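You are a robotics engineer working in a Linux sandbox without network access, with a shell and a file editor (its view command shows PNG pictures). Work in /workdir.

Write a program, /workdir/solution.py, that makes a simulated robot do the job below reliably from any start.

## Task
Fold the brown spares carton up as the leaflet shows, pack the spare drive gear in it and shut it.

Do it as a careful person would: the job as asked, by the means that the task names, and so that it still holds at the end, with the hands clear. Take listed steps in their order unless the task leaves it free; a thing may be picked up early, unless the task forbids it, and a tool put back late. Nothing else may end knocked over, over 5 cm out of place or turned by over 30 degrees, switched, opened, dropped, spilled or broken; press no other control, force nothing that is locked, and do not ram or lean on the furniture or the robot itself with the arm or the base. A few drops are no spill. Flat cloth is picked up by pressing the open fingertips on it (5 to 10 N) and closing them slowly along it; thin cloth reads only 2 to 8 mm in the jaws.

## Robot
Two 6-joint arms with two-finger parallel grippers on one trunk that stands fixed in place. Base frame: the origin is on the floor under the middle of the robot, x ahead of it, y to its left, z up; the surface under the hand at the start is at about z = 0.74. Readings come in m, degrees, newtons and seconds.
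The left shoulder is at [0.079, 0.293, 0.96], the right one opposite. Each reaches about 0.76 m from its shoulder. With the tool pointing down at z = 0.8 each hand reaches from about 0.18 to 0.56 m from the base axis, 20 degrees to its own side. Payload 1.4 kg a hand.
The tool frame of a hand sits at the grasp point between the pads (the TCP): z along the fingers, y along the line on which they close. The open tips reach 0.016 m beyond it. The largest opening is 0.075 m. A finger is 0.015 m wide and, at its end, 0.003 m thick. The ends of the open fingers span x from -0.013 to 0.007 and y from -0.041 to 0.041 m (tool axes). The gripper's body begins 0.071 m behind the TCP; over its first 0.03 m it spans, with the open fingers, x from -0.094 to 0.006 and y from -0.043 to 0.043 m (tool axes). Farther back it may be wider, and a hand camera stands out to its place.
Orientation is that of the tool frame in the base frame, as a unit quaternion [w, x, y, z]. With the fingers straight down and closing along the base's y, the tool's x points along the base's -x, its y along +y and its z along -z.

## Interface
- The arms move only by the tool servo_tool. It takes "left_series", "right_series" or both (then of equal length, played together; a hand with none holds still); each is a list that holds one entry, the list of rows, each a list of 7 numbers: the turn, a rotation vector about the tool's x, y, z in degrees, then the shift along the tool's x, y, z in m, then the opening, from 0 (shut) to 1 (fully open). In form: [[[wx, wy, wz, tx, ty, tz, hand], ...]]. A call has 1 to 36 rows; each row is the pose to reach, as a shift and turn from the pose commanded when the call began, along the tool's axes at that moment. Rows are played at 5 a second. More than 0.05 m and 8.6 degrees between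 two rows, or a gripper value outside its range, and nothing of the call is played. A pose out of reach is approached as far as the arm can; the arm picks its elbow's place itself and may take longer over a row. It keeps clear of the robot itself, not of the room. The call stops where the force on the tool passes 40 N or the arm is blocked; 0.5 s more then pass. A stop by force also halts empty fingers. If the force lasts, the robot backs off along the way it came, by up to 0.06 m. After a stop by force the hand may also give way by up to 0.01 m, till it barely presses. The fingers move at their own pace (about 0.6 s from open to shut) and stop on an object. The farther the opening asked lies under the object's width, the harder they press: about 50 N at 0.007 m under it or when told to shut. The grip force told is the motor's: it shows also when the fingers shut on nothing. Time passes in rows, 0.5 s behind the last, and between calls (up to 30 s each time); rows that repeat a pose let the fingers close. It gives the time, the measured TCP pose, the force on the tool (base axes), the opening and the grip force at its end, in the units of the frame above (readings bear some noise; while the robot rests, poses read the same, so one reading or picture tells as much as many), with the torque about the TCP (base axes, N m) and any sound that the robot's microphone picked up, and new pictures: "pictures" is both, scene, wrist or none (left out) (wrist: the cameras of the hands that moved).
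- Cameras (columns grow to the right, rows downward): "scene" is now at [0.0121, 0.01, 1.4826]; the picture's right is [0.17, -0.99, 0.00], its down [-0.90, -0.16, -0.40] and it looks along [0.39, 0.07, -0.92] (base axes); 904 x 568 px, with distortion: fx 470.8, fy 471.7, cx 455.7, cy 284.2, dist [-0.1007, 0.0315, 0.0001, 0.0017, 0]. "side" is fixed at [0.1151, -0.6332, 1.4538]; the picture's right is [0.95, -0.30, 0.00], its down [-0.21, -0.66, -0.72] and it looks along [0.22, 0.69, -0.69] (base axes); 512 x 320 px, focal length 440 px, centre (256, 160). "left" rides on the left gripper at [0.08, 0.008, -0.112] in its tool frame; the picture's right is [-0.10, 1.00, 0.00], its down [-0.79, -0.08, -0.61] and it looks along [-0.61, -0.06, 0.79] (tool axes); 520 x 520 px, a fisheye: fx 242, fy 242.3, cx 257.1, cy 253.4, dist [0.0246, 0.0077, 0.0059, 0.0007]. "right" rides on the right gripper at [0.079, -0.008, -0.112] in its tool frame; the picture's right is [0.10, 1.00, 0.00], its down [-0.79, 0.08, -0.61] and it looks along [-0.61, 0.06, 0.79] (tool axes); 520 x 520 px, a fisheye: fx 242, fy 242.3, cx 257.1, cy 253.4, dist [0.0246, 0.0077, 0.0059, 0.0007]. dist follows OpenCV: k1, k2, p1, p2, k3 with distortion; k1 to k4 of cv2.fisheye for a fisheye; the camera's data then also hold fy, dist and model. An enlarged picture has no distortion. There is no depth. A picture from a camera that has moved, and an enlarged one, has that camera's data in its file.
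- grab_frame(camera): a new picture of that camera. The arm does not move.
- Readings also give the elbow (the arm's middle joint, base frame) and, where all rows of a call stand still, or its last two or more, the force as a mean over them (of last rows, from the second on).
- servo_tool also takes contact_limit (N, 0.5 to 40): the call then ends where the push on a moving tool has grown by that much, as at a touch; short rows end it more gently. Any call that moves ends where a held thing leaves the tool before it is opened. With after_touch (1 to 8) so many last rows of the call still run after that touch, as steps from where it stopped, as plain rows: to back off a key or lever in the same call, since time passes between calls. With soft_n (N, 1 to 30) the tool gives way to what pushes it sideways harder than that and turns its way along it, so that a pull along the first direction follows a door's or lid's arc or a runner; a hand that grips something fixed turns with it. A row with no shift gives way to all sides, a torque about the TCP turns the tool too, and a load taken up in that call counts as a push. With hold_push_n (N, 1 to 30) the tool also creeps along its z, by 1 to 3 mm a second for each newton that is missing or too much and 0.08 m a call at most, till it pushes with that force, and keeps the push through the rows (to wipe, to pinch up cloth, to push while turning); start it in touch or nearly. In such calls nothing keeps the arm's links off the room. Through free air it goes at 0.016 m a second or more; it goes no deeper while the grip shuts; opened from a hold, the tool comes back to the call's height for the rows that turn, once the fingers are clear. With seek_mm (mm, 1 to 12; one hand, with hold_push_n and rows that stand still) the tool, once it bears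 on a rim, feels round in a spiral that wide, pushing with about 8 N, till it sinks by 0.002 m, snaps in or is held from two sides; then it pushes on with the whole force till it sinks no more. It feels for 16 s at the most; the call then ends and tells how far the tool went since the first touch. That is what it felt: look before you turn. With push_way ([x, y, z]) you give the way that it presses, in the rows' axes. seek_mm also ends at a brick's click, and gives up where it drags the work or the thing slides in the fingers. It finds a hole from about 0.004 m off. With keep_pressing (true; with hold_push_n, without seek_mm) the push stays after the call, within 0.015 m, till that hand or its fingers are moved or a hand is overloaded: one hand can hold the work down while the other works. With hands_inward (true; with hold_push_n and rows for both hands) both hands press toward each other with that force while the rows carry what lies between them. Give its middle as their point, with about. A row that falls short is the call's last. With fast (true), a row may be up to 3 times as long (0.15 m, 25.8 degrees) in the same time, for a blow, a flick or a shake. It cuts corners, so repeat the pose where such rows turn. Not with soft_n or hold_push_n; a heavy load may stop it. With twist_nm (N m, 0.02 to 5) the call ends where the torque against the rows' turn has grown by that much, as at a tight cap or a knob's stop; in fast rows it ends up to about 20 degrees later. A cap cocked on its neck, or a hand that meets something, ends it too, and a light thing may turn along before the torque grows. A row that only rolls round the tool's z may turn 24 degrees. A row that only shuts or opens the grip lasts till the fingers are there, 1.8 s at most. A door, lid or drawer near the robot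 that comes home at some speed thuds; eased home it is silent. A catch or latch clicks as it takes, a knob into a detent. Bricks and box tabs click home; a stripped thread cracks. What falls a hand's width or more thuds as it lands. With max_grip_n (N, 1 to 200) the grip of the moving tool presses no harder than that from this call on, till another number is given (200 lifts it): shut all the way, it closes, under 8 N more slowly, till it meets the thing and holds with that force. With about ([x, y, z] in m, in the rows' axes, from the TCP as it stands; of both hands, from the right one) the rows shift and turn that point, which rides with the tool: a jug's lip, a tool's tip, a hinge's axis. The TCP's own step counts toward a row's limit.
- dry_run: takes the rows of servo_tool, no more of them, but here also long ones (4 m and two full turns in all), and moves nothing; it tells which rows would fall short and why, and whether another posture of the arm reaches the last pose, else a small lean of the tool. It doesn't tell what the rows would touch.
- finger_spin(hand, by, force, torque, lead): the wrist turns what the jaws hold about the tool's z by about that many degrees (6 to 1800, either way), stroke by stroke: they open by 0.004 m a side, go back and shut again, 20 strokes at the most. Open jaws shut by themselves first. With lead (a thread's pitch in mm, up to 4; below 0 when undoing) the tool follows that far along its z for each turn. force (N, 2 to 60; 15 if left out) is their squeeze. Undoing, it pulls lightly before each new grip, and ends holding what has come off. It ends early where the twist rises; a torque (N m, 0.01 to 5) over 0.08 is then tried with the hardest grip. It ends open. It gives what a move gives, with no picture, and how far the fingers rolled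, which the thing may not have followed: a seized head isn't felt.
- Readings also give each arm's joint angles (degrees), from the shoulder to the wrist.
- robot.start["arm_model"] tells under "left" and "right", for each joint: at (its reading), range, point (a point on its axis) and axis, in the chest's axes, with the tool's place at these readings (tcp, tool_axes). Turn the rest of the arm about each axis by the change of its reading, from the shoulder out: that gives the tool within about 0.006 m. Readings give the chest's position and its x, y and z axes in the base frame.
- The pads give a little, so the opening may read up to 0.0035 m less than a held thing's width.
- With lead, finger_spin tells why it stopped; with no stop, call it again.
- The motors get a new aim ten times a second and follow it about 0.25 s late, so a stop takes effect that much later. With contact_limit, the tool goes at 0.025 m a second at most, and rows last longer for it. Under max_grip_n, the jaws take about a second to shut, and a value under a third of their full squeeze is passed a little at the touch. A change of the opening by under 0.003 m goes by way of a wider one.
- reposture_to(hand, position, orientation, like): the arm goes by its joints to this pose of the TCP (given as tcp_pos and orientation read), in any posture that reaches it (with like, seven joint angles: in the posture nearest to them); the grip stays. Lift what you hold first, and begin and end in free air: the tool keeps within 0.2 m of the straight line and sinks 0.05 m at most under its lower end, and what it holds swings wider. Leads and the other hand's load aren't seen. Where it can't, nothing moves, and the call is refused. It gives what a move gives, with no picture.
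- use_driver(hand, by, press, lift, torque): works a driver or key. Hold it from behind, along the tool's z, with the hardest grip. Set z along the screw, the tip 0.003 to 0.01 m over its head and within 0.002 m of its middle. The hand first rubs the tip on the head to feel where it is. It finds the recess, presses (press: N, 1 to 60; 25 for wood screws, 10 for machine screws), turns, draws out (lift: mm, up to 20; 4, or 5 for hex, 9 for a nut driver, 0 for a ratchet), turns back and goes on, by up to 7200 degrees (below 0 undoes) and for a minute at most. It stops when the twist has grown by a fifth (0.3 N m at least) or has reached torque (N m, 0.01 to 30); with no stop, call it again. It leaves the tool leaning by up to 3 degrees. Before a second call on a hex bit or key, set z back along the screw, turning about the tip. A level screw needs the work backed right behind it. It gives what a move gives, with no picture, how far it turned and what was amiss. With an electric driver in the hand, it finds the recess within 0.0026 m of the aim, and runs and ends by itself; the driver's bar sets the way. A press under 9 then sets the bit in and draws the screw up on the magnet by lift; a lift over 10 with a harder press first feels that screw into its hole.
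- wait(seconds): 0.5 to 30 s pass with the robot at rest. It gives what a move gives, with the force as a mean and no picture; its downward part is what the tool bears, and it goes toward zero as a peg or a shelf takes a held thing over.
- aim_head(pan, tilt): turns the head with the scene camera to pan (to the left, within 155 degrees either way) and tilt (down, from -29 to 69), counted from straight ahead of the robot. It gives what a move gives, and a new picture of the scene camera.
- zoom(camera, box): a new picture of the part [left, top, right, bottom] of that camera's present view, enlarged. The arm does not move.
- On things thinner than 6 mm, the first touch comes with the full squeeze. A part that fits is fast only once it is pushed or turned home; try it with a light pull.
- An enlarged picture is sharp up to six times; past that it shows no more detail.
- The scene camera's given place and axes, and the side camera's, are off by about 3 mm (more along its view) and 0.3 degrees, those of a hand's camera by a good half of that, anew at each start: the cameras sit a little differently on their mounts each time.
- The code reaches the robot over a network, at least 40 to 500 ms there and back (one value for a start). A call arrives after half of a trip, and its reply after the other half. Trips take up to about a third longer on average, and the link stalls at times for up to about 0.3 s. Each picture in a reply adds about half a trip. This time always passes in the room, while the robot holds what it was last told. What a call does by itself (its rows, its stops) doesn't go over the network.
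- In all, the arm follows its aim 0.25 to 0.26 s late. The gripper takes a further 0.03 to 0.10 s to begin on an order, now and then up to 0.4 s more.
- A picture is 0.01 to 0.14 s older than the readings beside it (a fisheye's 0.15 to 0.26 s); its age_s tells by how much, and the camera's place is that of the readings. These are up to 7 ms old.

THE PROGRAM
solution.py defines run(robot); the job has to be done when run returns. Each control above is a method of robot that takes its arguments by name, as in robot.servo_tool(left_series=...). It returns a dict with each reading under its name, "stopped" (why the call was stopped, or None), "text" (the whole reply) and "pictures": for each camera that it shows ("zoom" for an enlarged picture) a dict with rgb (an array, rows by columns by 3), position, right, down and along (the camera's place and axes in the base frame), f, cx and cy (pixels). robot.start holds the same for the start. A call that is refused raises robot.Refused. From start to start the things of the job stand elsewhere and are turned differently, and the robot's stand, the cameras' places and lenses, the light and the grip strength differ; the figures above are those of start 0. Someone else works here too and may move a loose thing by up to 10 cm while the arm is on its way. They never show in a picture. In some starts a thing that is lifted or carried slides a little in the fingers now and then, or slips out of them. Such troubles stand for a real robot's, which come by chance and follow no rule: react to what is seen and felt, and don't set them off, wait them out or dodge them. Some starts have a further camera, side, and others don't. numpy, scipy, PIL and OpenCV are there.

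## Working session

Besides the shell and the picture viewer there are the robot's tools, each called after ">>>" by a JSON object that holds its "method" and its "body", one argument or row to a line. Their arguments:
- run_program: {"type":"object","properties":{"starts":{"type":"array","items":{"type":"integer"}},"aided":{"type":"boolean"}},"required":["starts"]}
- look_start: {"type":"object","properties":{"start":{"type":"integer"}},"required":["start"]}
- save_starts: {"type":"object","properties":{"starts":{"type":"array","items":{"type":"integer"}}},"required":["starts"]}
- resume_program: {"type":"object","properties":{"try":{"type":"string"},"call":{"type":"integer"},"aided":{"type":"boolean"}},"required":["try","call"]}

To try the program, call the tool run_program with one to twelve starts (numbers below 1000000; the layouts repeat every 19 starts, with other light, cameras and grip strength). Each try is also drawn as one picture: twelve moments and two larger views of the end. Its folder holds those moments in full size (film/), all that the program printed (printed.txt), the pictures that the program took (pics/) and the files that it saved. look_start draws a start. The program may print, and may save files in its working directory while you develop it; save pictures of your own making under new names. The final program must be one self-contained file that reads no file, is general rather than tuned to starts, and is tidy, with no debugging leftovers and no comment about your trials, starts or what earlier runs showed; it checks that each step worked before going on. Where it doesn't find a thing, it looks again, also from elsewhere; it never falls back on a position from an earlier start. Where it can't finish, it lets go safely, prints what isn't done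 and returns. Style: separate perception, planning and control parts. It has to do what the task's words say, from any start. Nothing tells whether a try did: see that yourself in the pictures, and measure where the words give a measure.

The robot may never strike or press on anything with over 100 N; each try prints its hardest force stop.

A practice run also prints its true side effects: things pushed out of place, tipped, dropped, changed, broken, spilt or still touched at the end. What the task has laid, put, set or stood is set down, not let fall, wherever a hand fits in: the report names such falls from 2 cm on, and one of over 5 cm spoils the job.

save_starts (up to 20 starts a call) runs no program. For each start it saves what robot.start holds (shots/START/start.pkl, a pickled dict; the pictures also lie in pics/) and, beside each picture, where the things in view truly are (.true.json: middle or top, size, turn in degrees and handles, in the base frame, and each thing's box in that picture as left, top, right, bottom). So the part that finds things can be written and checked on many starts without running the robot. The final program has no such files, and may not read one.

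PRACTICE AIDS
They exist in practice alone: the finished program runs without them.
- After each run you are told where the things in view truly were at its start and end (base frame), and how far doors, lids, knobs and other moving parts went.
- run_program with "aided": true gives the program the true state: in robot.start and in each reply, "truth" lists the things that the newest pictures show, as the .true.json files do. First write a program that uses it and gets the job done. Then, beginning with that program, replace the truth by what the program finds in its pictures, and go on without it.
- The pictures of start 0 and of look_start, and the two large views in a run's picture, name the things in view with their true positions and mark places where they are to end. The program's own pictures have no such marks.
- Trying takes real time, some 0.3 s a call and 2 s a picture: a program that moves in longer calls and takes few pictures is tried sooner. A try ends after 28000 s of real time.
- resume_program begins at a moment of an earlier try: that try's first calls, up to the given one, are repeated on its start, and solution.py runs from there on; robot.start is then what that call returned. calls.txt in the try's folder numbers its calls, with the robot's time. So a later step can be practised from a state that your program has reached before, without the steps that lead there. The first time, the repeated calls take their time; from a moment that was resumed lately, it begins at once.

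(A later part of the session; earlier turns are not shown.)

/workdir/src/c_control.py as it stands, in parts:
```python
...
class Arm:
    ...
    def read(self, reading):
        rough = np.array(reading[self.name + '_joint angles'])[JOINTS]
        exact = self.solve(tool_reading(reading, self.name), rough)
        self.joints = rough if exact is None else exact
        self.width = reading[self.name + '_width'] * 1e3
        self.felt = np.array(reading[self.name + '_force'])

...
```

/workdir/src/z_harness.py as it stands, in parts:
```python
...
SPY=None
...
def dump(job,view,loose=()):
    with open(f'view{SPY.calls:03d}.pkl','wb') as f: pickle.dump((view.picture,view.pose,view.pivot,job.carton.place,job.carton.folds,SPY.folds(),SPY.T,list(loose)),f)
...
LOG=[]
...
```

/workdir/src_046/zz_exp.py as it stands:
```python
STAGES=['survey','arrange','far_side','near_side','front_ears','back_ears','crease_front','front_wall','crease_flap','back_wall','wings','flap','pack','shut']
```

```bash
cd /workdir && cat src/a_geometry.py src/b_perception.py
```

```text
"""Fold a mailer carton up from its flat blank, pack a gear in it and shut it.

Lengths are in mm, angles in degrees, forces in N; poses are 4 x 4 matrices.
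The carton's own axes: origin under the middle of its floor, y towards the lid,
x across, z up.  The parts: geometry, perception, control, planning, the job.
"""
from collections import namedtuple
from contextlib import suppress

import cv2
import numpy as np
from scipy.optimize import least_squares
from scipy.spatial.transform import Rotation

# ================================================================== geometry

X, Y, Z = np.eye(3)
TABLE = 740.0
CARD = 3.0
OPEN = 75.0
GEAR_HEIGHT, GEAR_RADIUS, HUB = 38.0, 29.5, 28.0


class Trouble(Exception):
    """A step of the job could not be done."""


class Slipped(Trouble):
    """What the fingers held has left them."""


def require(condition, trouble):
    if not condition:
        raise Trouble(trouble)


def unit(vector):
    return vector / np.linalg.norm(vector, axis=-1, keepdims=True)


def cos_sin(angle):
    return np.cos(np.radians(angle)), np.sin(np.radians(angle))


def wrapped(angle):
    return (angle + 180) % 360 - 180


def rotation(vector):
    return cv2.Rodrigues(np.radians(np.asarray(vector, float)))[0]


def rotation_vector(matrix):
    return Rotation.from_matrix(matrix).as_rotvec(degrees=True)


def pose_of(axes=np.eye(3), place=(0, 0, 0)):
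    pose = np.eye(4)
    pose[:3, :3], pose[:3, 3] = axes, place
    return pose


def turn_about(point, vector, shift=0.0):
    axes = rotation(vector)
    return pose_of(axes, point - axes @ point + shift)


def carried(pose, points):
    return np.asarray(points, float) @ pose[:3, :3].T + pose[:3, 3]


def difference(pose, base):
    """The shift and turn, in base axes, that lead from base to pose."""
    return np.r_[pose[:3, 3] - base[:3, 3], rotation_vector(pose[:3, :3] @ base[:3, :3].T)]


def nudged(pose, step):
    return pose_of(rotation(step[3:]) @ pose[:3, :3], pose[:3, 3] + step[:3])


Panel = namedtuple('Panel', 'parent way crease outline')


def design_panels():
    """The blank: each panel's parent, the way it extends from it, its crease and outline."""
    def both_halves(half):
        return half + [(-x, y) for x, y in reversed(half)]

    panels = {
        'floor': (None, Y, 0, both_halves([(76.5, -61.5), (76.5, 61.5)])),
        'front wall': ('floor', -Y, 61.5, both_halves([(77.5, -116.6), (77.5, -61.5)])),
        'wall top': ('front wall', -Y, 116.6, both_halves([(73.5, -123.4), (73.5, -116.6)])),
        'inner wall': ('wall top', -Y, 123.4, both_halves([(70.5, -175.5), (73.5, -123.4)])),
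        'back wall': ('floor', Y, 61.5, both_halves([(76.5, 61.5), (76.5, 116.6)])),
        'lid': ('back wall', Y, 116.6, both_halves([(72.3, 116.6), (72.3, 229.6)])),
        'flap': ('lid', Y, 229.6, both_halves([(67.5, 229.6), (56.5, 275.3)])),
    }
    side = [(76.5, -58.2), (131.5, -58.2), (131.5, 58.2), (76.5, 58.2)]
    ear = [(79, 58.2), (130, 58.2), (130, 97.5), (120, 117.3), (79, 117.3)]
    wing = [(72, 122.5), (81, 124), (91, 130), (100, 140.5), (109, 154.5), (119, 173),
            (119, 203.5), (72, 222)]
    for s in (1, -1):
        panels['side', s] = ('floor', s * X, 76.5, np.multiply(side, (s, 1)))
        panels['front ear', s] = (('side', s), -Y, 58.2, np.multiply(ear, (s, -1)))
        panels['back ear', s] = (('side', s), Y, 58.2, np.multiply(ear, (s, 1)))
        panels['wing', s] = ('lid', s * X, 72.0, np.multiply(wing, (s, 1)))
    for name, (parent, way, crease, outline) in panels.items():
        outline = np.array(outline, float)
        if cv2.contourArea(outline.astype('f'), oriented=True) < 0:
            outline = outline[::-1]
        panels[name] = Panel(parent, way, crease, outline)
    return panels


PANELS = design_panels()


def lineage(name):
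    return [] if name == 'floor' else lineage(PANELS[name].parent) + [name]


def sides_of(outline):
    """Start, direction, length and outward normal of each side of an outline."""
    run = np.roll(outline, -1, 0) - outline
    way = unit(run)
    return outline, way, np.linalg.norm(run, axis=1), way[:, ::-1] * (1, -1)


def within(outline, points, margin=0.0):
    start, _, _, normal = sides_of(outline)
    return (points[..., :2] @ normal.T - (start * normal).sum(1)).max(-1) < margin


def cut_edge(name, spacing=4.0):
    """Points along the cut edges of a panel, with their outward normals."""
    points, normals = [], []
    for start, way, length, normal in zip(*sides_of(PANELS[name].outline)):
        count = max(1, round((length - 2) / spacing))
        points += [start + way * (1 + (length - 2) * (i + .5) / count) for i in range(count)]
        normals += [normal] * count
    points, normals = np.array(points), np.array(normals)
    keep = np.ones(len(points), bool)
    for other, panel in PANELS.items():
        if panel.parent == name or other == PANELS[name].parent:
            keep &= ~within(panel.outline, points, 1.5)
    if name == 'inner wall':
        tab = (normals[:, 1] < -.9) & (np.abs(np.abs(points[:, 0]) - 41.5) < 16.5)
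        points[tab, 1] -= 2.8
    return np.c_[points, 0 * keep][keep], np.c_[normals, 0 * keep][keep]


CUT_EDGES = {name: cut_edge(name) for name in PANELS}


class Carton:
    """Where the carton lies (x, y, yaw) and how far each crease is folded."""

    def __init__(self, place, folds=None):
        self.place = np.array(place, float)
        self.folds = dict(folds or dict.fromkeys(PANELS, 0.0))

    def copy(self):
        return Carton(self.place, self.folds)

    @property
    def pose(self):
        return pose_of(rotation(Z * self.place[2]), (*self.place[:2], TABLE))

    def panel_poses(self, base=None):
        """For each panel, the pose that takes its points from the flat blank to where they are."""
        poses = {None: self.pose if base is None else base}
        for name, panel in PANELS.items():
            point, axis = self.crease(name)
            poses[name] = poses[panel.parent] @ turn_about(point, axis * self.folds[name])
        del poses[None]
        return poses

    @staticmethod
    def crease(name):
        panel = PANELS[name]
        return panel.way * panel.crease + Z * CARD / 2, np.cross(panel.way, Z)


# ================================================================ perception

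def sampled(image, pixels):
    pixels = np.asarray(pixels, 'f')
    return cv2.remap(image, pixels[..., 0], pixels[..., 1], cv2.INTER_LINEAR)


def camera_pose(picture):
    axes = np.array([picture['right'], picture['down'], picture['along']]).T
    return pose_of(Rotation.from_matrix(axes).as_matrix(), np.multiply(picture['position'], 1e3))


class View:
    """A picture with its lens, the camera's pose and the point that pose is corrected about."""

    def __init__(self, picture, pose, pivot, doubt):
        self.pose, self.pivot, self.doubt = pose, pivot, np.repeat(doubt, 3).astype(float)
        self.focal = np.array([picture['f'], picture.get('fy', picture['f'])])
        self.middle = np.array([picture['cx'], picture['cy']]) - .5
        self.lens = picture.get('dist')
        rgb = picture['rgb'].astype('f') + 4
        self.red = np.ascontiguousarray(rgb[..., 0])
        soft = cv2.GaussianBlur(rgb, (0, 0), .6)
        self.light = np.ascontiguousarray(soft[..., 0])
        self.warmth = np.log(soft[..., 0] / soft[..., 2])
        warm = (self.warmth > .25) & (self.light > 70)
        card_warmth = np.median(self.warmth[warm]) if warm.sum() > 500 else .45
        self.card_light = np.median(self.light[warm]) if warm.sum() > 500 else 170.0
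        self.warmth += .45 - card_warmth
        self.card = ((self.warmth > .2) & (self.light > .25 * self.card_light)).astype('f')
        shade = np.log(self.light)
        self.rough = cv2.GaussianBlur(np.abs(shade - cv2.GaussianBlur(shade, (0, 0), 2.5)), (0, 0), 1.5)
        self.table = ((self.warmth < -.04) & (self.light > .32 * self.card_light)).astype('f')

    def project(self, points):
        local = (points - self.pose[:3, 3]) @ self.pose[:3, :3]
        across, ahead, k = local[..., :2], local[..., 2:], self.lens
        if k is not None and len(k) == 4:
            radius = np.linalg.norm(across, axis=-1, keepdims=True) + 1e-9
            angle = np.arctan2(radius, ahead)
            flat = across / radius * angle * np.polyval([*k[::-1], 1], angle ** 2)
        else:
            flat = across / np.maximum(ahead, 1)
            if k is not None:
                square = np.minimum((flat ** 2).sum(-1, keepdims=True), 3)
                skew = np.array([k[3], k[2]])
                flat = flat * (np.polyval([k[4], k[1], k[0], 1], square)
                               + 2 * (flat @ skew)[..., None]) + square * skew
        return flat * self.focal + self.middle

    def correct(self, step):
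        self.pose = turn_about(self.pivot, step[3:], step[:3]) @ self.pose
        self.pivot = self.pivot + step[:3]


def first_hits(poses, eye, targets, skip):
    """How far along the way from the eye to each target (1 is there) card is first met."""
    nearest = np.full(len(targets), np.inf)
    for name, pose in poses.items():
        back = np.linalg.inv(pose)
        start, end = carried(back, eye), carried(back, targets)
        for face in (0, CARD):
            share = (face - start[2]) / (end[:, 2] - start[2] + 1e-9)
            hit = within(PANELS[name].outline, start + (end - start) * share[:, None])
            nearest = np.where(hit & (share > 0) & ~skip[name], np.minimum(nearest, share), nearest)
    return nearest


Edges = namedtuple('Edges', 'owner points pixels normals slope band on_card')


def visible_edges(carton, view, names=tuple(PANELS)):
    """The carton's cut edges that this view should show, and how each appears in it."""
    poses, eye = carton.panel_poses(), view.pose[:3, 3]
    owner, points, outward, depth = [], [], [], []
    for name in names:
        pose, (edge, normals) = poses[name], CUT_EDGES[name]
        facing = unit(eye - carried(pose, edge)) @ pose[:3, 2]
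        front = facing[:, None] > 0
        keep = np.abs(facing) > .12
        owner += [list(PANELS).index(name)] * keep.sum()
        points.append(carried(pose, edge + front * Z * CARD)[keep])
        outward.append(normals[keep] @ pose[:3, :3].T)
        depth.append((np.where(front, -CARD, CARD) * pose[:3, 2])[keep])
    owner = np.array(owner, int)
    points, outward, depth = (np.concatenate(part) for part in (points, outward, depth))
    pixels = view.project(points)
    along = view.project(points + np.cross(outward, depth) / CARD) - pixels
    normals = unit(along[:, ::-1] * (1, -1) + 1e-9)
    slope = np.stack([((view.project(points + axis) - pixels) * normals).sum(1)
                      for axis in (X, Y, Z)], 1)
    sign = np.sign((slope * outward).sum(1))[:, None]
    normals, slope = normals * sign, slope * sign
    band = np.maximum((slope * depth).sum(1), 0)
    own = {name: owner == i for i, name in enumerate(PANELS)}
    beside = points + depth * (band[:, None] > 0) + 4 * slope / (slope ** 2).sum(1)[:, None]
    distance = np.linalg.norm(points - eye, axis=1)
    behind = (first_hits(poses, eye, beside, own) - 1) * distance
    keep = (first_hits(poses, eye, points - outward, own) > 1 - 1 / distance) & (behind > 8)
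    keep &= np.isinf(behind) | (band > 1)
    keep &= ((pixels > 8) & (pixels < np.array(view.red.shape[::-1]) - 8)).all(1)
    return Edges(*(part[keep] for part in
                   (owner, points, pixels, normals, slope, band, np.isfinite(behind))))


def edge_strength(view, edges, offsets):
    """How much each edge, moved outward by these pixels, looks like card ending there."""
    def at(image, extra):
        moved = (offsets + np.reshape(extra, (-1, 1)))[..., None]
        return sampled(image, edges.pixels[:, None] + edges.normals[:, None] * moved)

    inside = (at(view.card, -1.5) + at(view.card, -3)) / 2
    beyond = np.where(edges.on_card[:, None], at(view.card, edges.band + 3),
                      (at(view.table, edges.band + 2.5) + at(view.table, edges.band + 4)) / 2)
    drop = (at(view.red, -1) - at(view.red, 1)) / (at(view.light, -2.5) + 20)
    return np.where(np.minimum(inside, beyond) > .7, drop, 0)


def edge_offsets(view, edges, reach):
    """How many pixels outward each edge truly lies, and whether it was found."""
    offsets = np.arange(-reach, reach + .1, .5)
    strength = edge_strength(view, edges, offsets)
    best = (strength * np.exp(-.35 * (offsets / reach) ** 2)).argmax(1)
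    row, inner = np.arange(len(best)), np.clip(best, 1, len(offsets) - 2)
    before, peak, after = (strength[row, inner + i] for i in (-1, 0, 1))
    fine = np.clip((before - after) / np.minimum(before - 2 * peak + after, -1e-6), -1, 1) / 4
    return offsets[inner] + fine * (before * after > 0), (peak > .08) & (best == inner)


Fit = namedtuple('Fit', 'found expected information')


def fit_carton(carton, views, place_doubt, fold_doubts=None, reach=12):
    """Move the carton, the named creases and the cameras, within their doubts, onto the edges seen."""
    fold_doubts = fold_doubts or {}
    first_view = 3 + len(fold_doubts)
    doubt = np.r_[place_doubt, list(fold_doubts.values()), np.ravel([v.doubt for v in views])] + 1e-4
    moved = np.zeros(len(doubt))
    moves_with = {name: np.array([name in lineage(other) for other in PANELS]) for name in fold_doubts}
    for reach in [reach] + [r for r in (30, 20, 12, 8, 5) if r <= reach] + [3, 3]:
        poses, rows, errors, seen = carton.panel_poses(), [], [], []
        for i, view in enumerate(views):
            edges = visible_edges(carton, view)
            if len(edges.owner) == 0:
                continue
            offsets, found = edge_offsets(view, edges, reach)

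            def by_turn(point):
                return np.radians(np.cross(edges.points - point, edges.slope))

            block = np.zeros((len(offsets), len(doubt)))
            block[:, :2], block[:, 2] = edges.slope[:, :2], by_turn(carton.pose[:3, 3])[:, 2]
            for j, name in enumerate(fold_doubts):
                point, axis = carton.crease(name)
                block[:, 3 + j] = (by_turn(carried(poses[name], point)) @ (poses[name][:3, :3] @ axis)
                                   * moves_with[name][edges.owner])
            block[:, first_view + 6 * i:][:, :6] = -np.c_[edges.slope, by_turn(view.pivot)]
            rows.append(block[found])
            errors.append(offsets[found])
            seen.append(np.c_[edges.owner, found])
        if not rows:
            return Fit(dict.fromkeys(PANELS, 0), dict.fromkeys(PANELS, 0), np.diag(0 * doubt))
        rows, errors, seen = np.concatenate(rows), np.concatenate(errors), np.concatenate(seen)
        step = np.zeros(len(doubt))
        for scale in [reach] + [reach / 4] * 5:
            weight = 1 / (1 + ((errors - rows @ step) / scale) ** 2) / max(1, reach / 5) ** 2
            information = (rows.T * weight) @ rows
            step = np.linalg.solve(information + np.diag(doubt ** -2),
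                                   (rows.T * weight) @ errors - moved / doubt ** 2)
        moved += step
        carton.place += step[:3]
        for j, name in enumerate(fold_doubts):
            carton.folds[name] += step[3 + j]
        for i, view in enumerate(views):
            view.correct(step[first_view + 6 * i:][:6])
    matched = seen[seen[:, 1] > 0, 0][np.abs(errors - rows @ step) < 1.5]
    return Fit({name: int((matched == i).sum()) for i, name in enumerate(PANELS)},
               {name: int((seen[:, 0] == i).sum()) for i, name in enumerate(PANELS)}, information)


def table_grid(step, height=0.0, x=(100, 760), y=(-660, 560)):
    xs, ys = np.meshgrid(np.arange(*x, step), np.arange(*y, step))
    return np.stack([xs, ys, 0 * xs + TABLE + height], -1)


def silhouette(carton, to_pixels, shape):
    mask = np.zeros(shape, 'f')
    for name, pose in carton.panel_poses().items():
        corners = np.concatenate([np.insert(PANELS[name].outline, 2, face, 1) for face in (0, CARD)])
        hull = cv2.convexHull(np.round(to_pixels(carried(pose, corners))).astype(np.int32))
        cv2.fillConvexPoly(mask, hull, 1)
    return mask


def search_place(carton, view, yaws, step=4.0):
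    """Put the carton, folded as it is, where it best covers the card seen; the share that it covers."""
    grid = table_grid(step, CARD)
    pixels, eye, half = view.project(grid), view.pose[:3, 3], int(310 / step)
    card, table = (np.pad(sampled(mask, pixels), half) for mask in (view.card, view.table))

    def shadow(points):
        fall = (points - eye) * (TABLE + CARD - eye[2]) / (points[:, 2:] - eye[2])
        return ((eye + fall)[:, :2] - carton.place[:2]) / step + half

    best = (-np.inf, None, 0)
    for yaw in yaws:
        shape = silhouette(Carton((*carton.place[:2], yaw), carton.folds), shadow, (2 * half + 1,) * 2)
        rim = cv2.dilate(shape, np.ones((9, 9))) - shape
        score = cv2.matchTemplate(card - table, shape - rim, cv2.TM_CCORR)
        row, column = np.unravel_index(score.argmax(), score.shape)
        if score[row, column] > best[0]:
            covered = (card[row:, column:][:len(shape), :len(shape)] * shape).sum() / shape.sum()
            best = (score[row, column], (*grid[row, column, :2], yaw), covered)
    carton.place = np.array(best[1])
    return best[2]


def find_carton(carton, view, yaws):
    """The carton, folded as it is, wherever this view shows it; None if it does not."""
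    found = carton.copy()
    if search_place(found, view, yaws) < .35:
        return None
    fit_carton(found, [view], (20, 20, 5), reach=8)
    return found


def misfit(carton, view):
    """The area (mm2) over which the carton covers bare table, or card near it lies uncovered."""
    card, table = view.card[::2, ::2], view.table[::2, ::2]
    shape = silhouette(carton, lambda points: view.project(points) / 2, card.shape)
    scale = 2 * np.linalg.norm(carton.pose[:3, 3] - view.pose[:3, 3]) / view.focal[0]
    return (shape * table + (1 - shape) * card).sum() * scale ** 2


def flutes(carton, view, names):
    """For points on the cut edges that face the camera, how clearly (-1 to 1) corrugation shows there."""
    poses, eye, marks = carton.panel_poses(), view.pose[:3, 3], [np.zeros(0)]
    for name in names:
        points, normals = CUT_EDGES[name]
        points = carried(poses[name], points + Z * CARD / 2)
        points = points[(unit(eye - points) * (normals @ poses[name][:3, :3].T)).sum(1) > .8]
        own = {other: np.full(len(points), other == name) for other in PANELS}
        points = points[first_hits(poses, eye, points, own) > .995]
        if len(points):
            marks.append(np.clip(sampled(view.rough, view.project(points)[None])[0] / .05 - 1, -1, 1))
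    return np.concatenate(marks)


def evidence(carton, view, names=tuple(PANELS), reach=2):
    """How well the picture bears these panels out, and the share of their edges that it shows."""
    edges = visible_edges(carton, view, names)
    found = np.zeros(0, bool)
    if len(edges.owner):
        found = edge_strength(view, edges, np.arange(-reach, reach + .1)).max(1) > .08
    return (found.sum() - (~found).sum() / 2 + 1.5 * flutes(carton, view, names).sum() - misfit(carton, view) / 60,
            found.sum() / max(len(found), 1))


def search_fold(carton, view, name):
    """Set a crease to the angle at which the panels on it show best."""
    names = [other for other in PANELS if name in lineage(other)]
    angles, scores = np.arange(-20 if name == 'flap' else -10, 101, 4.0), []
    for angle in angles:
        carton.folds[name] = angle
        scores.append(evidence(carton, view, names, 5)[0])
    carton.folds[name] = angles[np.argmax(scores)]


def track_carton(carton, view, loose):
    """The carton as this view shows it, and the share of its edges that is found.

    The loose creases are sought both near where they are expected and over all their angles.
    """
    def fitted(guess):
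        fit_carton(guess, [view], (8, 8, 3), dict.fromkeys(loose, 10), reach=20)
        return *evidence(guess, view), guess

    score, share, best = fitted(carton.copy())
    for guess in (best.copy(), Carton(best.place, carton.folds)):
        before = dict(guess.folds)
        for name in loose:
            search_fold(guess, view, name)
        if all(abs(guess.folds[name] - before[name]) < 7 for name in loose):
            break
        searched = fitted(guess)
        if searched[0] > score + 3:
            score, share, best = searched
    return best, share


FINGERTIPS = np.array([(5.4, -39.2, 15.5), (5.4, 39.2, 15.5)])


def camera_shift(view, green):
    """How far a hand's camera sits from its drawn place, by where it sees the open fingertips.

    The view has the camera's drawn pose in the tool's axes; green is the brightest
    that each pixel has been, so that only the fingers are dark in it.
    """
    fine = np.arange(-10, 10, .25)
    pixels = view.project(FINGERTIPS)
    for pixel in pixels:
        patch = sampled(green, pixel + np.stack(np.meshgrid(fine, fine), -1))
        finger, ground = np.percentile(patch[-8:], 15), np.median(patch[:16])
        dark = patch < (finger + ground) / 2
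        top = np.argmax(dark.sum(1) >= 6)
        if ground < 1.3 * finger or not 8 < top < 68:
            return np.zeros(3)
        pixel += fine[np.nonzero(dark[top:top + 8])[1]].mean(), fine[top]
    return least_squares(lambda shift: (view.project(FINGERTIPS - shift) - pixels).ravel(), np.zeros(3)).x




def ring_mean(image, inner, outer):
    span = np.arange(-np.ceil(outer), np.ceil(outer) + 1)
    radius = np.hypot(*np.meshgrid(span, span))
    kernel = np.clip(outer + .5 - radius, 0, 1) * np.clip(radius - inner + .5 + (inner == 0), 0, 1)
    return cv2.filter2D(image, -1, (kernel / kernel.sum()).astype('f'))


def search_gear(view, x, y, floor=0.0, step=1.5):
    """Where in these bounds the gear stands: a dark bore in a light hub, on a disc with a dark rim."""
    def shade(points):
        return np.log(sampled(view.light, view.project(points)) + 8)

    grid = table_grid(step, floor + GEAR_HEIGHT, x, y)
    top = shade(grid)
    contrast = ring_mean(top, 9 / step, 12.5 / step) - ring_mean(top, 0, 6.5 / step)
    peaks = (contrast == cv2.dilate(contrast, np.ones((9, 9)))) & (contrast > .35)
    if not peaks.any():
        return None
    middles = grid[peaks]
    around = np.c_[np.transpose(cos_sin(np.arange(0, 360, 7.5))), np.zeros(48)]

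    def sectors(radii, depth=0):
        rings = [shade(middles[:, None] + around * radius - Z * depth) for radius in radii]
        return np.mean(rings, 0).reshape(-1, 12, 4).mean(2)

    bore, hub = sectors((0, 2, 4)).mean(1), sectors((10, 11.5))
    disc, rim = sectors((20, 22.5), 25), sectors((28, 30), 29)
    score = np.minimum(np.minimum(hub.min(1), np.percentile(disc, 20, 1)) - bore - .2,
                       2 * np.percentile(disc - rim, 30, 1))
    return middles[score.argmax(), :2] if score.max() > .15 else None
```

```bash
cd /workdir && cat src/z_harness.py src/zz_exp.py build.sh; ls runs | tail; nproc; free -g; cat dev/t28.py; cat dev/sim.py
```

```text
# ---- development harness (not part of the final program)
import pickle, glob, os, time, traceback
np.set_printoptions(precision=1, suppress=True, linewidth=200)
SHORT={'left front ear':'LFE','right front ear':'RFE','left back ear':'LBE','right back ear':'RBE','left side':'LS','right side':'RS','front wall':'FW','wall top':'WT','inner wall':'IW','back wall':'BW','lid':'LID','lid flap':'FL','left lid wing':'LW','right lid wing':'RW'}
KEY={'LFE':('front ear',-1),'RFE':('front ear',1),'LBE':('back ear',-1),'RBE':('back ear',1),'LS':('side',-1),'RS':('side',1),'FW':'front wall','WT':'wall top','IW':'inner wall','BW':'back wall','LID':'lid','FL':'flap','LW':('wing',-1),'RW':('wing',1)}
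class Spy:
    def __init__(s,robot,calls=0): s.r=robot; s.calls=calls; s.start=robot.start; s.Refused=robot.Refused; s.T={}; s.take(robot.start); s.record=[]
    def take(s,r):
        if 'clock' in r: s.last=r
        for t in r.get('truth',[]) or []: s.T[t['name']]=t
    def __getattr__(s,k):
        def call(**kw):
            r=getattr(s.r,k)(**kw); s.calls+=1
            if k!='dry_run':
                s.take(r)
                extra=[l for l in r['text'].split('\n') if not l.startswith(('stops so','left_','right_','clock','chest','head pan','truth')) and 'joints allow' not in l and l.strip() and 'picture' not in l]
                if extra and k=='servo_tool' or r.get('stopped'): print('  NOTE',s.calls,r.get('stopped'),[e[:160] for e in extra])
            return r
        return call
    def folds(s): return {v:s.T['brown spares carton '+k]['now'] for k,v in SHORT.items() if 'brown spares carton '+k in s.T}
    def truth(s):
        c=s.T.get('brown spares carton')
        return (f"{np.array(c['centre'])*1e3} {c['yaw']} t{c['tilt']} " if c else '')+' '.join(f'{k}={v:.0f}' for k,v in s.folds().items() if abs(v)>.5)
SPY=None
SAID={}
def say(*a):
    c=SPY.T.get('brown spares carton'); now={k:round(v) for k,v in SPY.folds().items()}
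    if c: now['@']=tuple(int(round(v*1e3)) for v in c['centre'])+(round(c['yaw'])%360,c['tilt'])
    full=a[0].startswith(('CHECK','FAIL'))
    print(f"[{SPY.calls}]",*a,'|',*[f'{k}={v}' for k,v in now.items() if (v if full else SAID.get(k,0)!=v)],flush=True); SAID.update(now)
INV={v:k for k,v in KEY.items()}
def seen_folds(job,loose): return ' '.join(f'{INV[k]}~{job.carton.folds[k]:.0f}' for k in loose)
def where(e): return [f'{f.name}:{f.lineno}' for f in traceback.extract_tb(e.__traceback__)][1:]
def gear_truth():
    g=SPY.T.get('spare drive gear'); return g and f"gear {np.array(g['centre'])*1e3} t{g['tilt']}"
def tipinfo(site,arm): return f"tip {site.local(lowest_tip(arm.pose,arm.width))} off {site.pose[:3,:3].T@(arm.pose[:3,3]-arm.aim.pose[:3,3])} F {site.pose[:3,:3].T@arm.felt} w {arm.width:.1f}"
def dump(job,view,loose=()):
    with open(f'view{SPY.calls:03d}.pkl','wb') as f: pickle.dump((view.picture,view.pose,view.pivot,job.carton.place,job.carton.folds,SPY.folds(),SPY.T,list(loose)),f)
_vinit=View.__init__
def vinit(s,picture,*a,**k): _vinit(s,picture,*a,**k); s.picture=picture
View.__init__=vinit
class Pk(pickle.Pickler):
    def persistent_id(s,o): return 'robot' if isinstance(o,Spy) else None
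    def reducer_override(s,o):
        if isinstance(o,type) and globals().get(o.__name__) is o and o.__module__==Arm.__module__: return eval,(f'__import__("builtins").DEVG["{o.__name__}"]',)
        return NotImplemented
class Up(pickle.Unpickler):
    def persistent_load(s,k): return SPY
import builtins; builtins.DEVG=globals()
def mark(r): return f"{r['clock']:.1f}_{r['left_tcp_pos'][0]:.3f}_{r['right_tcp_pos'][1]:.3f}"
def checkpoint(job,index,name):
    SPY.wait(seconds=.5); r=SPY.last
    with open(f'/workdir/state/{mark(r)}.pkl','wb') as f: Pk(f).dump((job,index,SPY.calls,SPY.T,np.r_[r['clock'],r['left_tcp_pos'],r['right_tcp_pos']]))
    say('CHECKPOINT after',name,'call',SPY.calls,'t',r['clock'])
LOG=[]
_play=Rig.play
def play(self,rows,aims,**kw):
    try: _play(self,rows,aims,**kw)
    finally:
        for a in self.arms: LOG.append((a.name,a in rows,a.commanded,a.joints,np.degrees(0)+a.chain(a.joints)[1],a.felt,np.array(self.reading[a.name+'_ft_torque'])))
Rig.play=play
def run(robot):
    global SPY
    SPY=Spy(robot); first=0
    if robot.start['clock']>1:
        r=robot.start; key=np.r_[r['clock'],r['left_tcp_pos'],r['right_tcp_pos']]
        fs=sorted(glob.glob('/workdir/state/*.pkl'),key=lambda f:(round(np.abs((np.array(os.path.basename(f)[:-4].split('_'),float)-key[[0,1,5]])*[.002,1,1]).sum(),4),-os.path.getmtime(f)))
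        job,first,SPY.calls,T,k=Up(open(fs[0],'rb')).load(); SPY.T={**T,**SPY.T}; print('resumed',fs[0],(k-key)*1e3)
    else: job=Job(SPY)
    try:
        for i,(name,step) in list(enumerate(job.steps()))[first:LAST]:
            step(); checkpoint(job,i+1,name)
    except Exception as e: say('FAILED',repr(e),[f'{f.name}:{f.lineno}' for f in traceback.extract_tb(e.__traceback__)])
    pickle.dump(LOG,open('log.pkl','wb'))
LAST=99
#!/bin/sh
cd /workdir; cat src/a_geometry.py src/b_perception.py src/c_control.py src/d_planning.py src/e_job.py src/z_harness.py src/zz_exp.py > solution.py; python -c "exec(open('solution.py').read())"
039_start13
039_start8
040_start13
040_start8
041_start8
042_start8
043_start8
044_start8
045_start8
046_start8
2
               total        used        free      shared  buff/cache   available
Mem:               3           0           3           0           0           3
Swap:              0           0           0
exec(open('/workdir/dev/sim.py').read())
def tipinfo(*a): pass
def gear_truth(): pass
def seen_folds(*a): pass
VERB=len(sys.argv)>1
Rig.look_closely=Rig.hand_view=Rig.wait=Rig.look=Rig.scene_view=lambda *a:None
G=[np.array([391,116.])]
Job.find_gear=lambda s:(s.rig.park(),G[0])[1]; search_gear=lambda *a,**k:G[0]; free_spot=lambda v:np.array([490,310.])
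Job.is_gear_inside=lambda s:True; Job.has_moved=lambda s:False
Job.observe=lambda self,loose=():self.rig.park([self.back] if self.holding_tray else None)
_mg=Job.move_gear
def mg(s,spot,goal,floor): _mg(s,spot,goal,floor); G[0]=goal
Job.move_gear=mg
def say(*a):
    if a[0]=='TROUBLE': print(*a)
def pl(self,rows,aims,**kw):
    fplay(self,rows,aims,**kw)
    f=[f.name for f in traceback.extract_stack()]
    for a in rows:
        if aims[a].width==0: a.width=29 if 'move_gear' in f else 2.5 if 'clamp' in f else 9
    if 'roll_front_wall' in f and 'hold' in f: self.clicks+=1
Rig.play=pl
for yaw in (178,2):
  G[0]=np.array([391,116.]); job=fake_job([300,0,yaw]); job.clear_gear()
  for name,step in job.steps()[2:]:
    print(yaw,name); step()
exec(open('/workdir/dev/off.py').read()); exec(open('/workdir/dev/guard.py').read())
EXTRA=np.array([-1.2,-2.7,-3.,2.5,9.4,23.5,-17.5,0.,8.])
def fplay(self,rows,aims,**kw):
    tr={a:a.playable(t) for a,t in rows.items()}; n=max(map(len,tr.values())); worst=(999,); body=999; far=0; mg=(99,)
    for i in range(n):
        J={a:(tr[a][min(i,len(tr[a])-1)][0],tr[a][min(i,len(tr[a])-1)][2]) if a in tr else (a.commanded,a.aim.width) for a in self.arms}
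        worst=min(worst,gap(self.left,*J[self.left],self.right,*J[self.right],EXTRA,True))
        for a in tr:
            S=spheres(a,*J[a]); S=S[S[:,4]<5]; body=min(body,(S[:,0]-S[:,3]).min()); far=max(far,(S[:,0]+S[:,3]-np.maximum(S[:,2]-TABLE,0)*.25).max())
            m=np.minimum(J[a][0]-a.limits[:,0],a.limits[:,1]-J[a][0]); m[2]=min(m[2],J[a][0][2]-25); mg=min(mg,(m.min(),a.name[0]+str(m.argmin()+1)))
    for a in tr: a.commanded=a.joints=tr[a][-1][0]; a.width=max(2.5,tr[a][-1][2])
    for a,aim in aims.items(): a.aim=aim
    fr=[f for f in traceback.extract_stack() if f.name not in('fplay','move','swing','<module>','pl','park')][-1]
    flag='!!' if worst[0]<20 or body<165 or mg[0]<8 else '  '
    if flag=='!!' or VERB: print(f'{flag} {fr.name}:{fr.lineno} rows {n} gap {worst[0]:.0f}{worst[1:]} body {body:.0f} far {far:.0f} margin {mg[0]:.0f} {mg[1]}')
VERB=True
Rig.play=fplay
Rig.feel_for=lambda self,aims:self.move({a:[m] for a,m in aims.items()})
def say(*a): pass
class SPY:
    folds=staticmethod(lambda:{"FW":90})
class Rob(Fake):
    def __getattr__(s,k): return lambda **kw:None
def fake_job(place,n=13):
    job=Job(Rob(n)); job.carton=Carton(place)
    for a in job.rig.arms: a.aim=parking(a); a.commanded=a.joints=a.joints_for(a.aim)
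    return job
def hand_points(width,skip=0,fingers=(1,-1)):
    P=[]
    for h in np.arange(skip,87,3.):
        x0=-5.5-.93*min(h,80); th=np.interp(h,(0,27,73,87),(3,8,26,26))
        xs=np.linspace(x0,6.5,int((6.5-x0)/4)+2); ts=np.linspace(0,th,int(th/4)+2)
        for s in fingers:
            P+=[(x,s*(width/2+t),TIP-h) for x in xs for t in (0,th)]+[(x,s*(width/2+t),TIP-h) for x in (x0,6.5) for t in ts]
    P+=[(x,y,z) for x in np.arange(-94,7,5) for y in np.arange(-43,44,4.3) for z in (-71,)]+[(x,y,z) for x in (-94,6) for y in np.arange(-43,44,4.3) for z in (-80,-90,-101)]
    P+=[(x,y,z) for x in np.arange(-94,7,5) for y in (-43,43) for z in (-80,-90,-101)]+[(x,y,z) for x in (20,35,50,65,80,95) for y in (-20,0,20) for z in (-98,-130) if x>60 or y==0]
    return np.array(P)
def card_gap(carton,aim,skip=10,names=None,fingers=(1,-1)):
    P=carried(aim.pose,hand_points(aim.width,skip,fingers)); out={}
    for name,pose in carton.panel_poses().items():
        if names and name not in names: continue
        q=carried(np.linalg.inv(pose),P); st,_,_,n=sides_of(PANELS[name].outline)
        a=(q[:,:2]@n.T-(st*n).sum(1)).max(1); b=np.abs(q[:,2]-1.5)-1.5
        out[name]=np.where((a>0)&(b>0),np.hypot(a,b),np.maximum(a,b)).min()
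    return out
def worst(d): k=min(d,key=d.get); return round(d[k],1),k
def folded(place,**k):
    c=Carton(place)
    for n,v in k.items(): c.folds[KEY[n]]=v
    return c
def arms_gap(job,wa,W,ha,Hd):
    jw,jh=W.joints_for(wa),Hd.joints_for(ha)
    if W.margin(jw)<0 or Hd.margin(jh)<0: return -99
    return gap(W,jw,wa.width,Hd,jh,ha.width,EXTRA)
Job.observe=lambda self,loose=(),arms=None:self.park(arms)
def _ff(self,aims): self.move({a:[m] for a,m in aims.items()}); return {a:a.felt[2]-4 for a in aims}
Rig.feel_for=_ff
```

```bash
cd /workdir && python - <<'E'
s=open('src/z_harness.py').read()
s=s.replace("SHORT={","LOGF=[]\ndef out(*a,**k):\n    if not LOGF: LOGF.append(open('trace.txt','w'))\n    print(*a,file=LOGF[0],flush=True)\nSHORT={",1)
s=s.replace("print('  NOTE'","out('  NOTE'")
s=s.replace("""    print(f"[{SPY.calls}]",*a,'|',""","""    if a[0].startswith('FAIL'): print(SPY.calls,*a[:2])
    out(f"[{SPY.calls}]",*a,'|',""")
s=s.replace("    pickle.dump(LOG,open('log.pkl','wb'))","    pickle.dump(LOG,open('log.pkl','wb')); print('end',SPY.calls,SPY.last['clock'])")
open('src/z_harness.py','w').write(s)
E
rm -f state/*; ./build.sh; python dev/t28.py | tail -30; df -h /workdir | tail -1; du -sh runs
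```

```text
!! work:819 rows 2 gap 18(5, 6) body 231 far 393 margin 43 l4
!! work:819 rows 2 gap 18(5, 6) body 231 far 395 margin 44 l4
!! work:819 rows 2 gap 19(5, 5) body 231 far 396 margin 46 l4
!! withdraw:831 rows 5 gap 18(5, 5) body 245 far 391 margin 54 r3
!! hold:1471 rows 14 gap 36(1, 0) body 212 far 504 margin 5 r3
178 raising the back wall
178 folding the wings in
178 folding the flap in
!! fold_flap:1773 rows 14 gap 19(5, 6) body 231 far 390 margin 40 r5
!! fold_flap:1775 rows 12 gap 19(5, 6) body 200 far 375 margin 40 r5
178 packing the gear
178 shutting the lid
2 raising the far side
2 raising the near side
2 folding the front ears in
2 folding the back ears in
2 raising and locking the front wall
!! roll_front_wall:1685 rows 44 gap 14(1, 0) body 230 far 413 margin 35 r5
!! work:819 rows 2 gap 15(1, 0) body 231 far 387 margin 40 r4
!! work:819 rows 2 gap 19(5, 5) body 231 far 393 margin 43 r4
!! work:819 rows 2 gap 18(5, 5) body 231 far 395 margin 44 r4
!! work:819 rows 2 gap 19(5, 5) body 231 far 396 margin 46 r4
!! withdraw:831 rows 5 gap 18(5, 5) body 245 far 391 margin 54 l3
!! hold:1471 rows 14 gap 36(0, 1) body 212 far 504 margin 5 l3
2 raising the back wall
2 folding the wings in
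2 folding the flap in
2 packing the gear
!! move_gear:1818 rows 36 gap 333(5, 0) body 238 far 552 margin 5 l4
2 shutting the lid
/dev/vda        252G  2.2G   80G   3% /
671M	runs
```

>>> {"method": "run_program", "body": {
  "starts": [16,13,3,18,4,0,15,11,6,1],
  "aided": true
}}

```text
start 16: the program ran to its end; ended at 0 s after 1 calls; force stops 0; side effects: none; picture: runs/047_start16/film.png
truly, at the start (base frame, m): brown spares carton middle [0.395, -0.248, 0.741], turned 28.0 degrees; spare drive gear middle [0.25, 0.044, 0.759], turned 21.0 degrees; brown spares carton inside top [0.394, -0.246, 0.743], turned 28.0 degrees; brown spares carton lid flap middle [0.275, -0.026, 0.741], turned to -0.0 degrees (shut 90.0, open 0.0); brown spares carton left front ear middle [0.345, -0.374, 0.741], turned to -0.0 degrees (shut 90.0, open 0.0); brown spares carton left side middle [0.303, -0.297, 0.741], turned to -0.0 degrees (shut 90.0, open 0.0); brown spares carton lid middle [0.312, -0.095, 0.741], turned to -0.0 degrees (shut 90.0, open 0.0); brown spares carton left lid wing middle [0.23, -0.137, 0.741], turned to 0.0 degrees (shut 90.0, open 0.0); brown spares carton right lid wing middle [0.392, -0.049, 0.741], turned to 0.0 degrees (shut 90.0, open 0.0); brown spares carton front wall middle [0.437, -0.326, 0.741], turned to -0.0 degrees (shut 90.0, open 0.0); brown spares carton wall top middle [0.452, -0.353, 0.741], turned to -0.0 degrees (shut 90.0, open 0.0); brown spares carton left back ear middle [0.262, -0.22, 0.741], turned to 0.0 degrees (shut 90.0, open 0.0); brown spares carton inner wall middle [0.467, -0.38, 0.741], turned to -0.0 degrees (shut 90.0, open 0.0); brown spares carton back wall middle [0.352,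 -0.169, 0.741], turned to -0.0 degrees (shut 90.0, open 0.0); brown spares carton right back ear middle [0.445, -0.121, 0.741], turned to 0.0 degrees (shut 90.0, open 0.0); brown spares carton right front ear middle [0.528, -0.275, 0.741], turned to -0.0 degrees (shut 90.0, open 0.0)
truly, at the end (base frame, m): brown spares carton middle [0.395, -0.248, 0.741], turned 28.0 degrees; spare drive gear middle [0.25, 0.044, 0.759], turned 21.0 degrees; brown spares carton inside top [0.394, -0.246, 0.743], turned 28.0 degrees; brown spares carton lid flap middle [0.275, -0.026, 0.741], turned to -0.0 degrees (shut 90.0, open 0.0); brown spares carton left front ear middle [0.345, -0.374, 0.741], turned to -0.0 degrees (shut 90.0, open 0.0); brown spares carton left side middle [0.303, -0.297, 0.741], turned to -0.0 degrees (shut 90.0, open 0.0); brown spares carton lid middle [0.312, -0.095, 0.741], turned to -0.0 degrees (shut 90.0, open 0.0); brown spares carton left lid wing middle [0.23, -0.137, 0.741], turned to 0.0 degrees (shut 90.0, open 0.0); brown spares carton right lid wing middle [0.392, -0.049, 0.741], turned to 0.0 degrees (shut 90.0, open 0.0); brown spares carton front wall middle [0.437, -0.326, 0.741], turned to -0.0 degrees (shut 90.0, open 0.0); brown spares carton wall top middle [0.452, -0.353, 0.741], turned to -0.0 degrees (shut 90.0, open 0.0); brown spares carton left back ear middle [0.262, -0.22, 0.741], turned to 0.0 degrees (shut 90.0, open 0.0); brown spares carton inner wall middle [0.467, -0.38, 0.741], turned to -0.0 degrees (shut 90.0, open 0.0); brown spares carton back wall middle [0.352, -0.169, 0.741], turned to -0.0 degrees (shut 90.0, open 0.0); brown spares carton right back ear middle [0.445, -0.121, 0.741], turned to 0.0 degrees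 (shut 90.0, open 0.0); brown spares carton right front ear middle [0.528, -0.275, 0.741], turned to -0.0 degrees (shut 90.0, open 0.0)
truly, parts that move: brown spares carton lid flap turns from 90 (shut) to 0 (open) degrees: -0 at the start, -0 to -0 on the way, -0 at the end; brown spares carton left front ear turns from 90 (shut) to 0 (open) degrees: -0 at the start, -0 to -0 on the way, -0 at the end; brown spares carton left side turns from 90 (shut) to 0 (open) degrees: -0 at the start, -0 to -0 on the way, -0 at the end; brown spares carton lid turns from 90 (shut) to 0 (open) degrees: -0 at the start, -0 to -0 on the way, -0 at the end; brown spares carton left lid wing turns from 90 (shut) to 0 (open) degrees: 0 at the start, 0 to 0 on the way, 0 at the end; brown spares carton right lid wing turns from 90 (shut) to 0 (open) degrees: 0 at the start, 0 to 0 on the way, 0 at the end; brown spares carton front wall turns from 90 (shut) to 0 (open) degrees: -0 at the start, -0 to -0 on the way, -0 at the end; brown spares carton wall top turns from 90 (shut) to 0 (open) degrees: -0 at the start, -0 to -0 on the way, -0 at the end
0 FAILED Trouble('a move was refused (series must be a list of 1 entries)')
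end 0 0.0

start 13: the program ran to its end; ended at 0 s after 1 calls; force stops 0; side effects: none; picture: runs/047_start13/film.png
truly, at the start (base frame, m): brown spares carton middle [0.319, -0.048, 0.741], turned -177.0 degrees; spare drive gear middle [0.301, 0.349, 0.759], turned 88.0 degrees; brown spares carton inside top [0.319, -0.05, 0.743], turned -177.0 degrees; brown spares carton right side middle [0.215, -0.054, 0.741], turned to -0.0 degrees (shut 90.0, open 0.0); brown spares carton back wall middle [0.323, -0.137, 0.741], turned to -0.0 degrees (shut 90.0, open 0.0); brown spares carton right back ear middle [0.22, -0.141, 0.741], turned to 0.0 degrees (shut 90.0, open 0.0); brown spares carton front wall middle [0.314, 0.041, 0.741], turned to -0.0 degrees (shut 90.0, open 0.0); brown spares carton right front ear middle [0.211, 0.034, 0.741], turned to -0.0 degrees (shut 90.0, open 0.0); brown spares carton wall top middle [0.313, 0.072, 0.741], turned to -0.0 degrees (shut 90.0, open 0.0); brown spares carton inner wall middle [0.311, 0.102, 0.741], turned to -0.0 degrees (shut 90.0, open 0.0); brown spares carton left side middle [0.423, -0.043, 0.741], turned to -0.0 degrees (shut 90.0, open 0.0); brown spares carton lid middle [0.328, -0.221, 0.741], turned to -0.0 degrees (shut 90.0, open 0.0); brown spares carton left back ear middle [0.427, -0.13, 0.741], turned to 0.0 degrees (shut 90.0, open 0.0); brown spares carton right lid wing middle [0.236, -0.229, 0.741], turned to 0.0 degrees (shut 90.0, open 0.0); brown spares carton left front ear middle [0.418, 0.045, 0.741], turned to -0.0 degrees (shut 90.0, open 0.0); brown spares carton left lid wing middle [0.42, -0.219, 0.741], turned to 0.0 degrees (shut 90.0, open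 0.0)
truly, at the end (base frame, m): brown spares carton middle [0.319, -0.048, 0.741], turned -177.0 degrees; spare drive gear middle [0.301, 0.349, 0.759], turned 88.0 degrees; brown spares carton inside top [0.319, -0.05, 0.743], turned -177.0 degrees; brown spares carton right side middle [0.215, -0.054, 0.741], turned to -0.0 degrees (shut 90.0, open 0.0); brown spares carton back wall middle [0.323, -0.137, 0.741], turned to -0.0 degrees (shut 90.0, open 0.0); brown spares carton right back ear middle [0.22, -0.141, 0.741], turned to 0.0 degrees (shut 90.0, open 0.0); brown spares carton front wall middle [0.314, 0.041, 0.741], turned to -0.0 degrees (shut 90.0, open 0.0); brown spares carton right front ear middle [0.211, 0.034, 0.741], turned to -0.0 degrees (shut 90.0, open 0.0); brown spares carton wall top middle [0.313, 0.072, 0.741], turned to -0.0 degrees (shut 90.0, open 0.0); brown spares carton inner wall middle [0.311, 0.102, 0.741], turned to -0.0 degrees (shut 90.0, open 0.0); brown spares carton left side middle [0.423, -0.043, 0.741], turned to -0.0 degrees (shut 90.0, open 0.0); brown spares carton lid middle [0.328, -0.221, 0.741], turned to -0.0 degrees (shut 90.0, open 0.0); brown spares carton left back ear middle [0.427, -0.13, 0.741], turned to 0.0 degrees (shut 90.0, open 0.0); brown spares carton right lid wing middle [0.236, -0.229, 0.741], turned to 0.0 degrees (shut 90.0, open 0.0); brown spares carton left front ear middle [0.418, 0.045, 0.741], turned to -0.0 degrees (shut 90.0, open 0.0); brown spares carton left lid wing middle [0.42, -0.219, 0.741], turned to 0.0 degrees (shut 90.0, open 0.0)
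truly, parts that move: brown spares carton right side turns from 90 (shut) to 0 (open) degrees: -0 at the start, -0 to -0 on the way, -0 at the end; brown spares carton back wall turns from 90 (shut) to 0 (open) degrees: -0 at the start, -0 to -0 on the way, -0 at the end; brown spares carton right back ear turns from 90 (shut) to 0 (open) degrees: 0 at the start, 0 to 0 on the way, 0 at the end; brown spares carton front wall turns from 90 (shut) to 0 (open) degrees: -0 at the start, -0 to -0 on the way, -0 at the end; brown spares carton right front ear turns from 90 (shut) to 0 (open) degrees: -0 at the start, -0 to -0 on the way, -0 at the end; brown spares carton wall top turns from 90 (shut) to 0 (open) degrees: -0 at the start, -0 to -0 on the way, -0 at the end; brown spares carton inner wall turns from 90 (shut) to 0 (open) degrees: -0 at the start, -0 to -0 on the way, -0 at the end; brown spares carton left side turns from 90 (shut) to 0 (open) degrees: -0 at the start, -0 to -0 on the way, -0 at the end
0 FAILED Trouble('a move was refused (series must be a list of 1 entries)')
end 0 0.0

start 3: the program ran to its end; ended at 0 s after 1 calls; force stops 0; side effects: none; picture: runs/047_start3/film.png
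truly, at the start (base frame, m): brown spares carton middle [0.375, -0.249, 0.741], turned 142.0 degrees; spare drive gear middle [0.483, -0.01, 0.759], turned 154.0 degrees; brown spares carton inside top [0.374, -0.25, 0.743], turned 142.0 degrees; brown spares carton back wall middle [0.321, -0.319, 0.741], turned to -0.0 degrees (shut 90.0, open 0.0); brown spares carton lid middle [0.269, -0.386, 0.741], turned to -0.0 degrees (shut 90.0, open 0.0); brown spares carton right back ear middle [0.24, -0.254, 0.741], turned to 0.0 degrees (shut 90.0, open 0.0); brown spares carton right lid wing middle [0.195, -0.332, 0.741], turned to 0.0 degrees (shut 90.0, open 0.0); brown spares carton left back ear middle [0.404, -0.381, 0.741], turned to 0.0 degrees (shut 90.0, open 0.0); brown spares carton left lid wing middle [0.341, -0.444, 0.741], turned to 0.0 degrees (shut 90.0, open 0.0); brown spares carton lid flap middle [0.221, -0.448, 0.741], turned to -0.0 degrees (shut 90.0, open 0.0); brown spares carton right side middle [0.293, -0.185, 0.741], turned to -0.0 degrees (shut 90.0, open 0.0); brown spares carton left side middle [0.458, -0.312, 0.741], turned to -0.0 degrees (shut 90.0, open 0.0); brown spares carton front wall middle [0.43, -0.178, 0.741], turned to -0.0 degrees (shut 90.0, open 0.0); brown spares carton right front ear middle [0.347, -0.116, 0.741], turned to -0.0 degrees (shut 90.0, open 0.0); brown spares carton left front ear middle [0.511, -0.243, 0.741], turned to -0.0 degrees (shut 90.0, open 0.0); brown spares carton wall top middle [0.449, -0.153, 0.741], turned to -0.0 degrees (shut 90.0, open 0.0)
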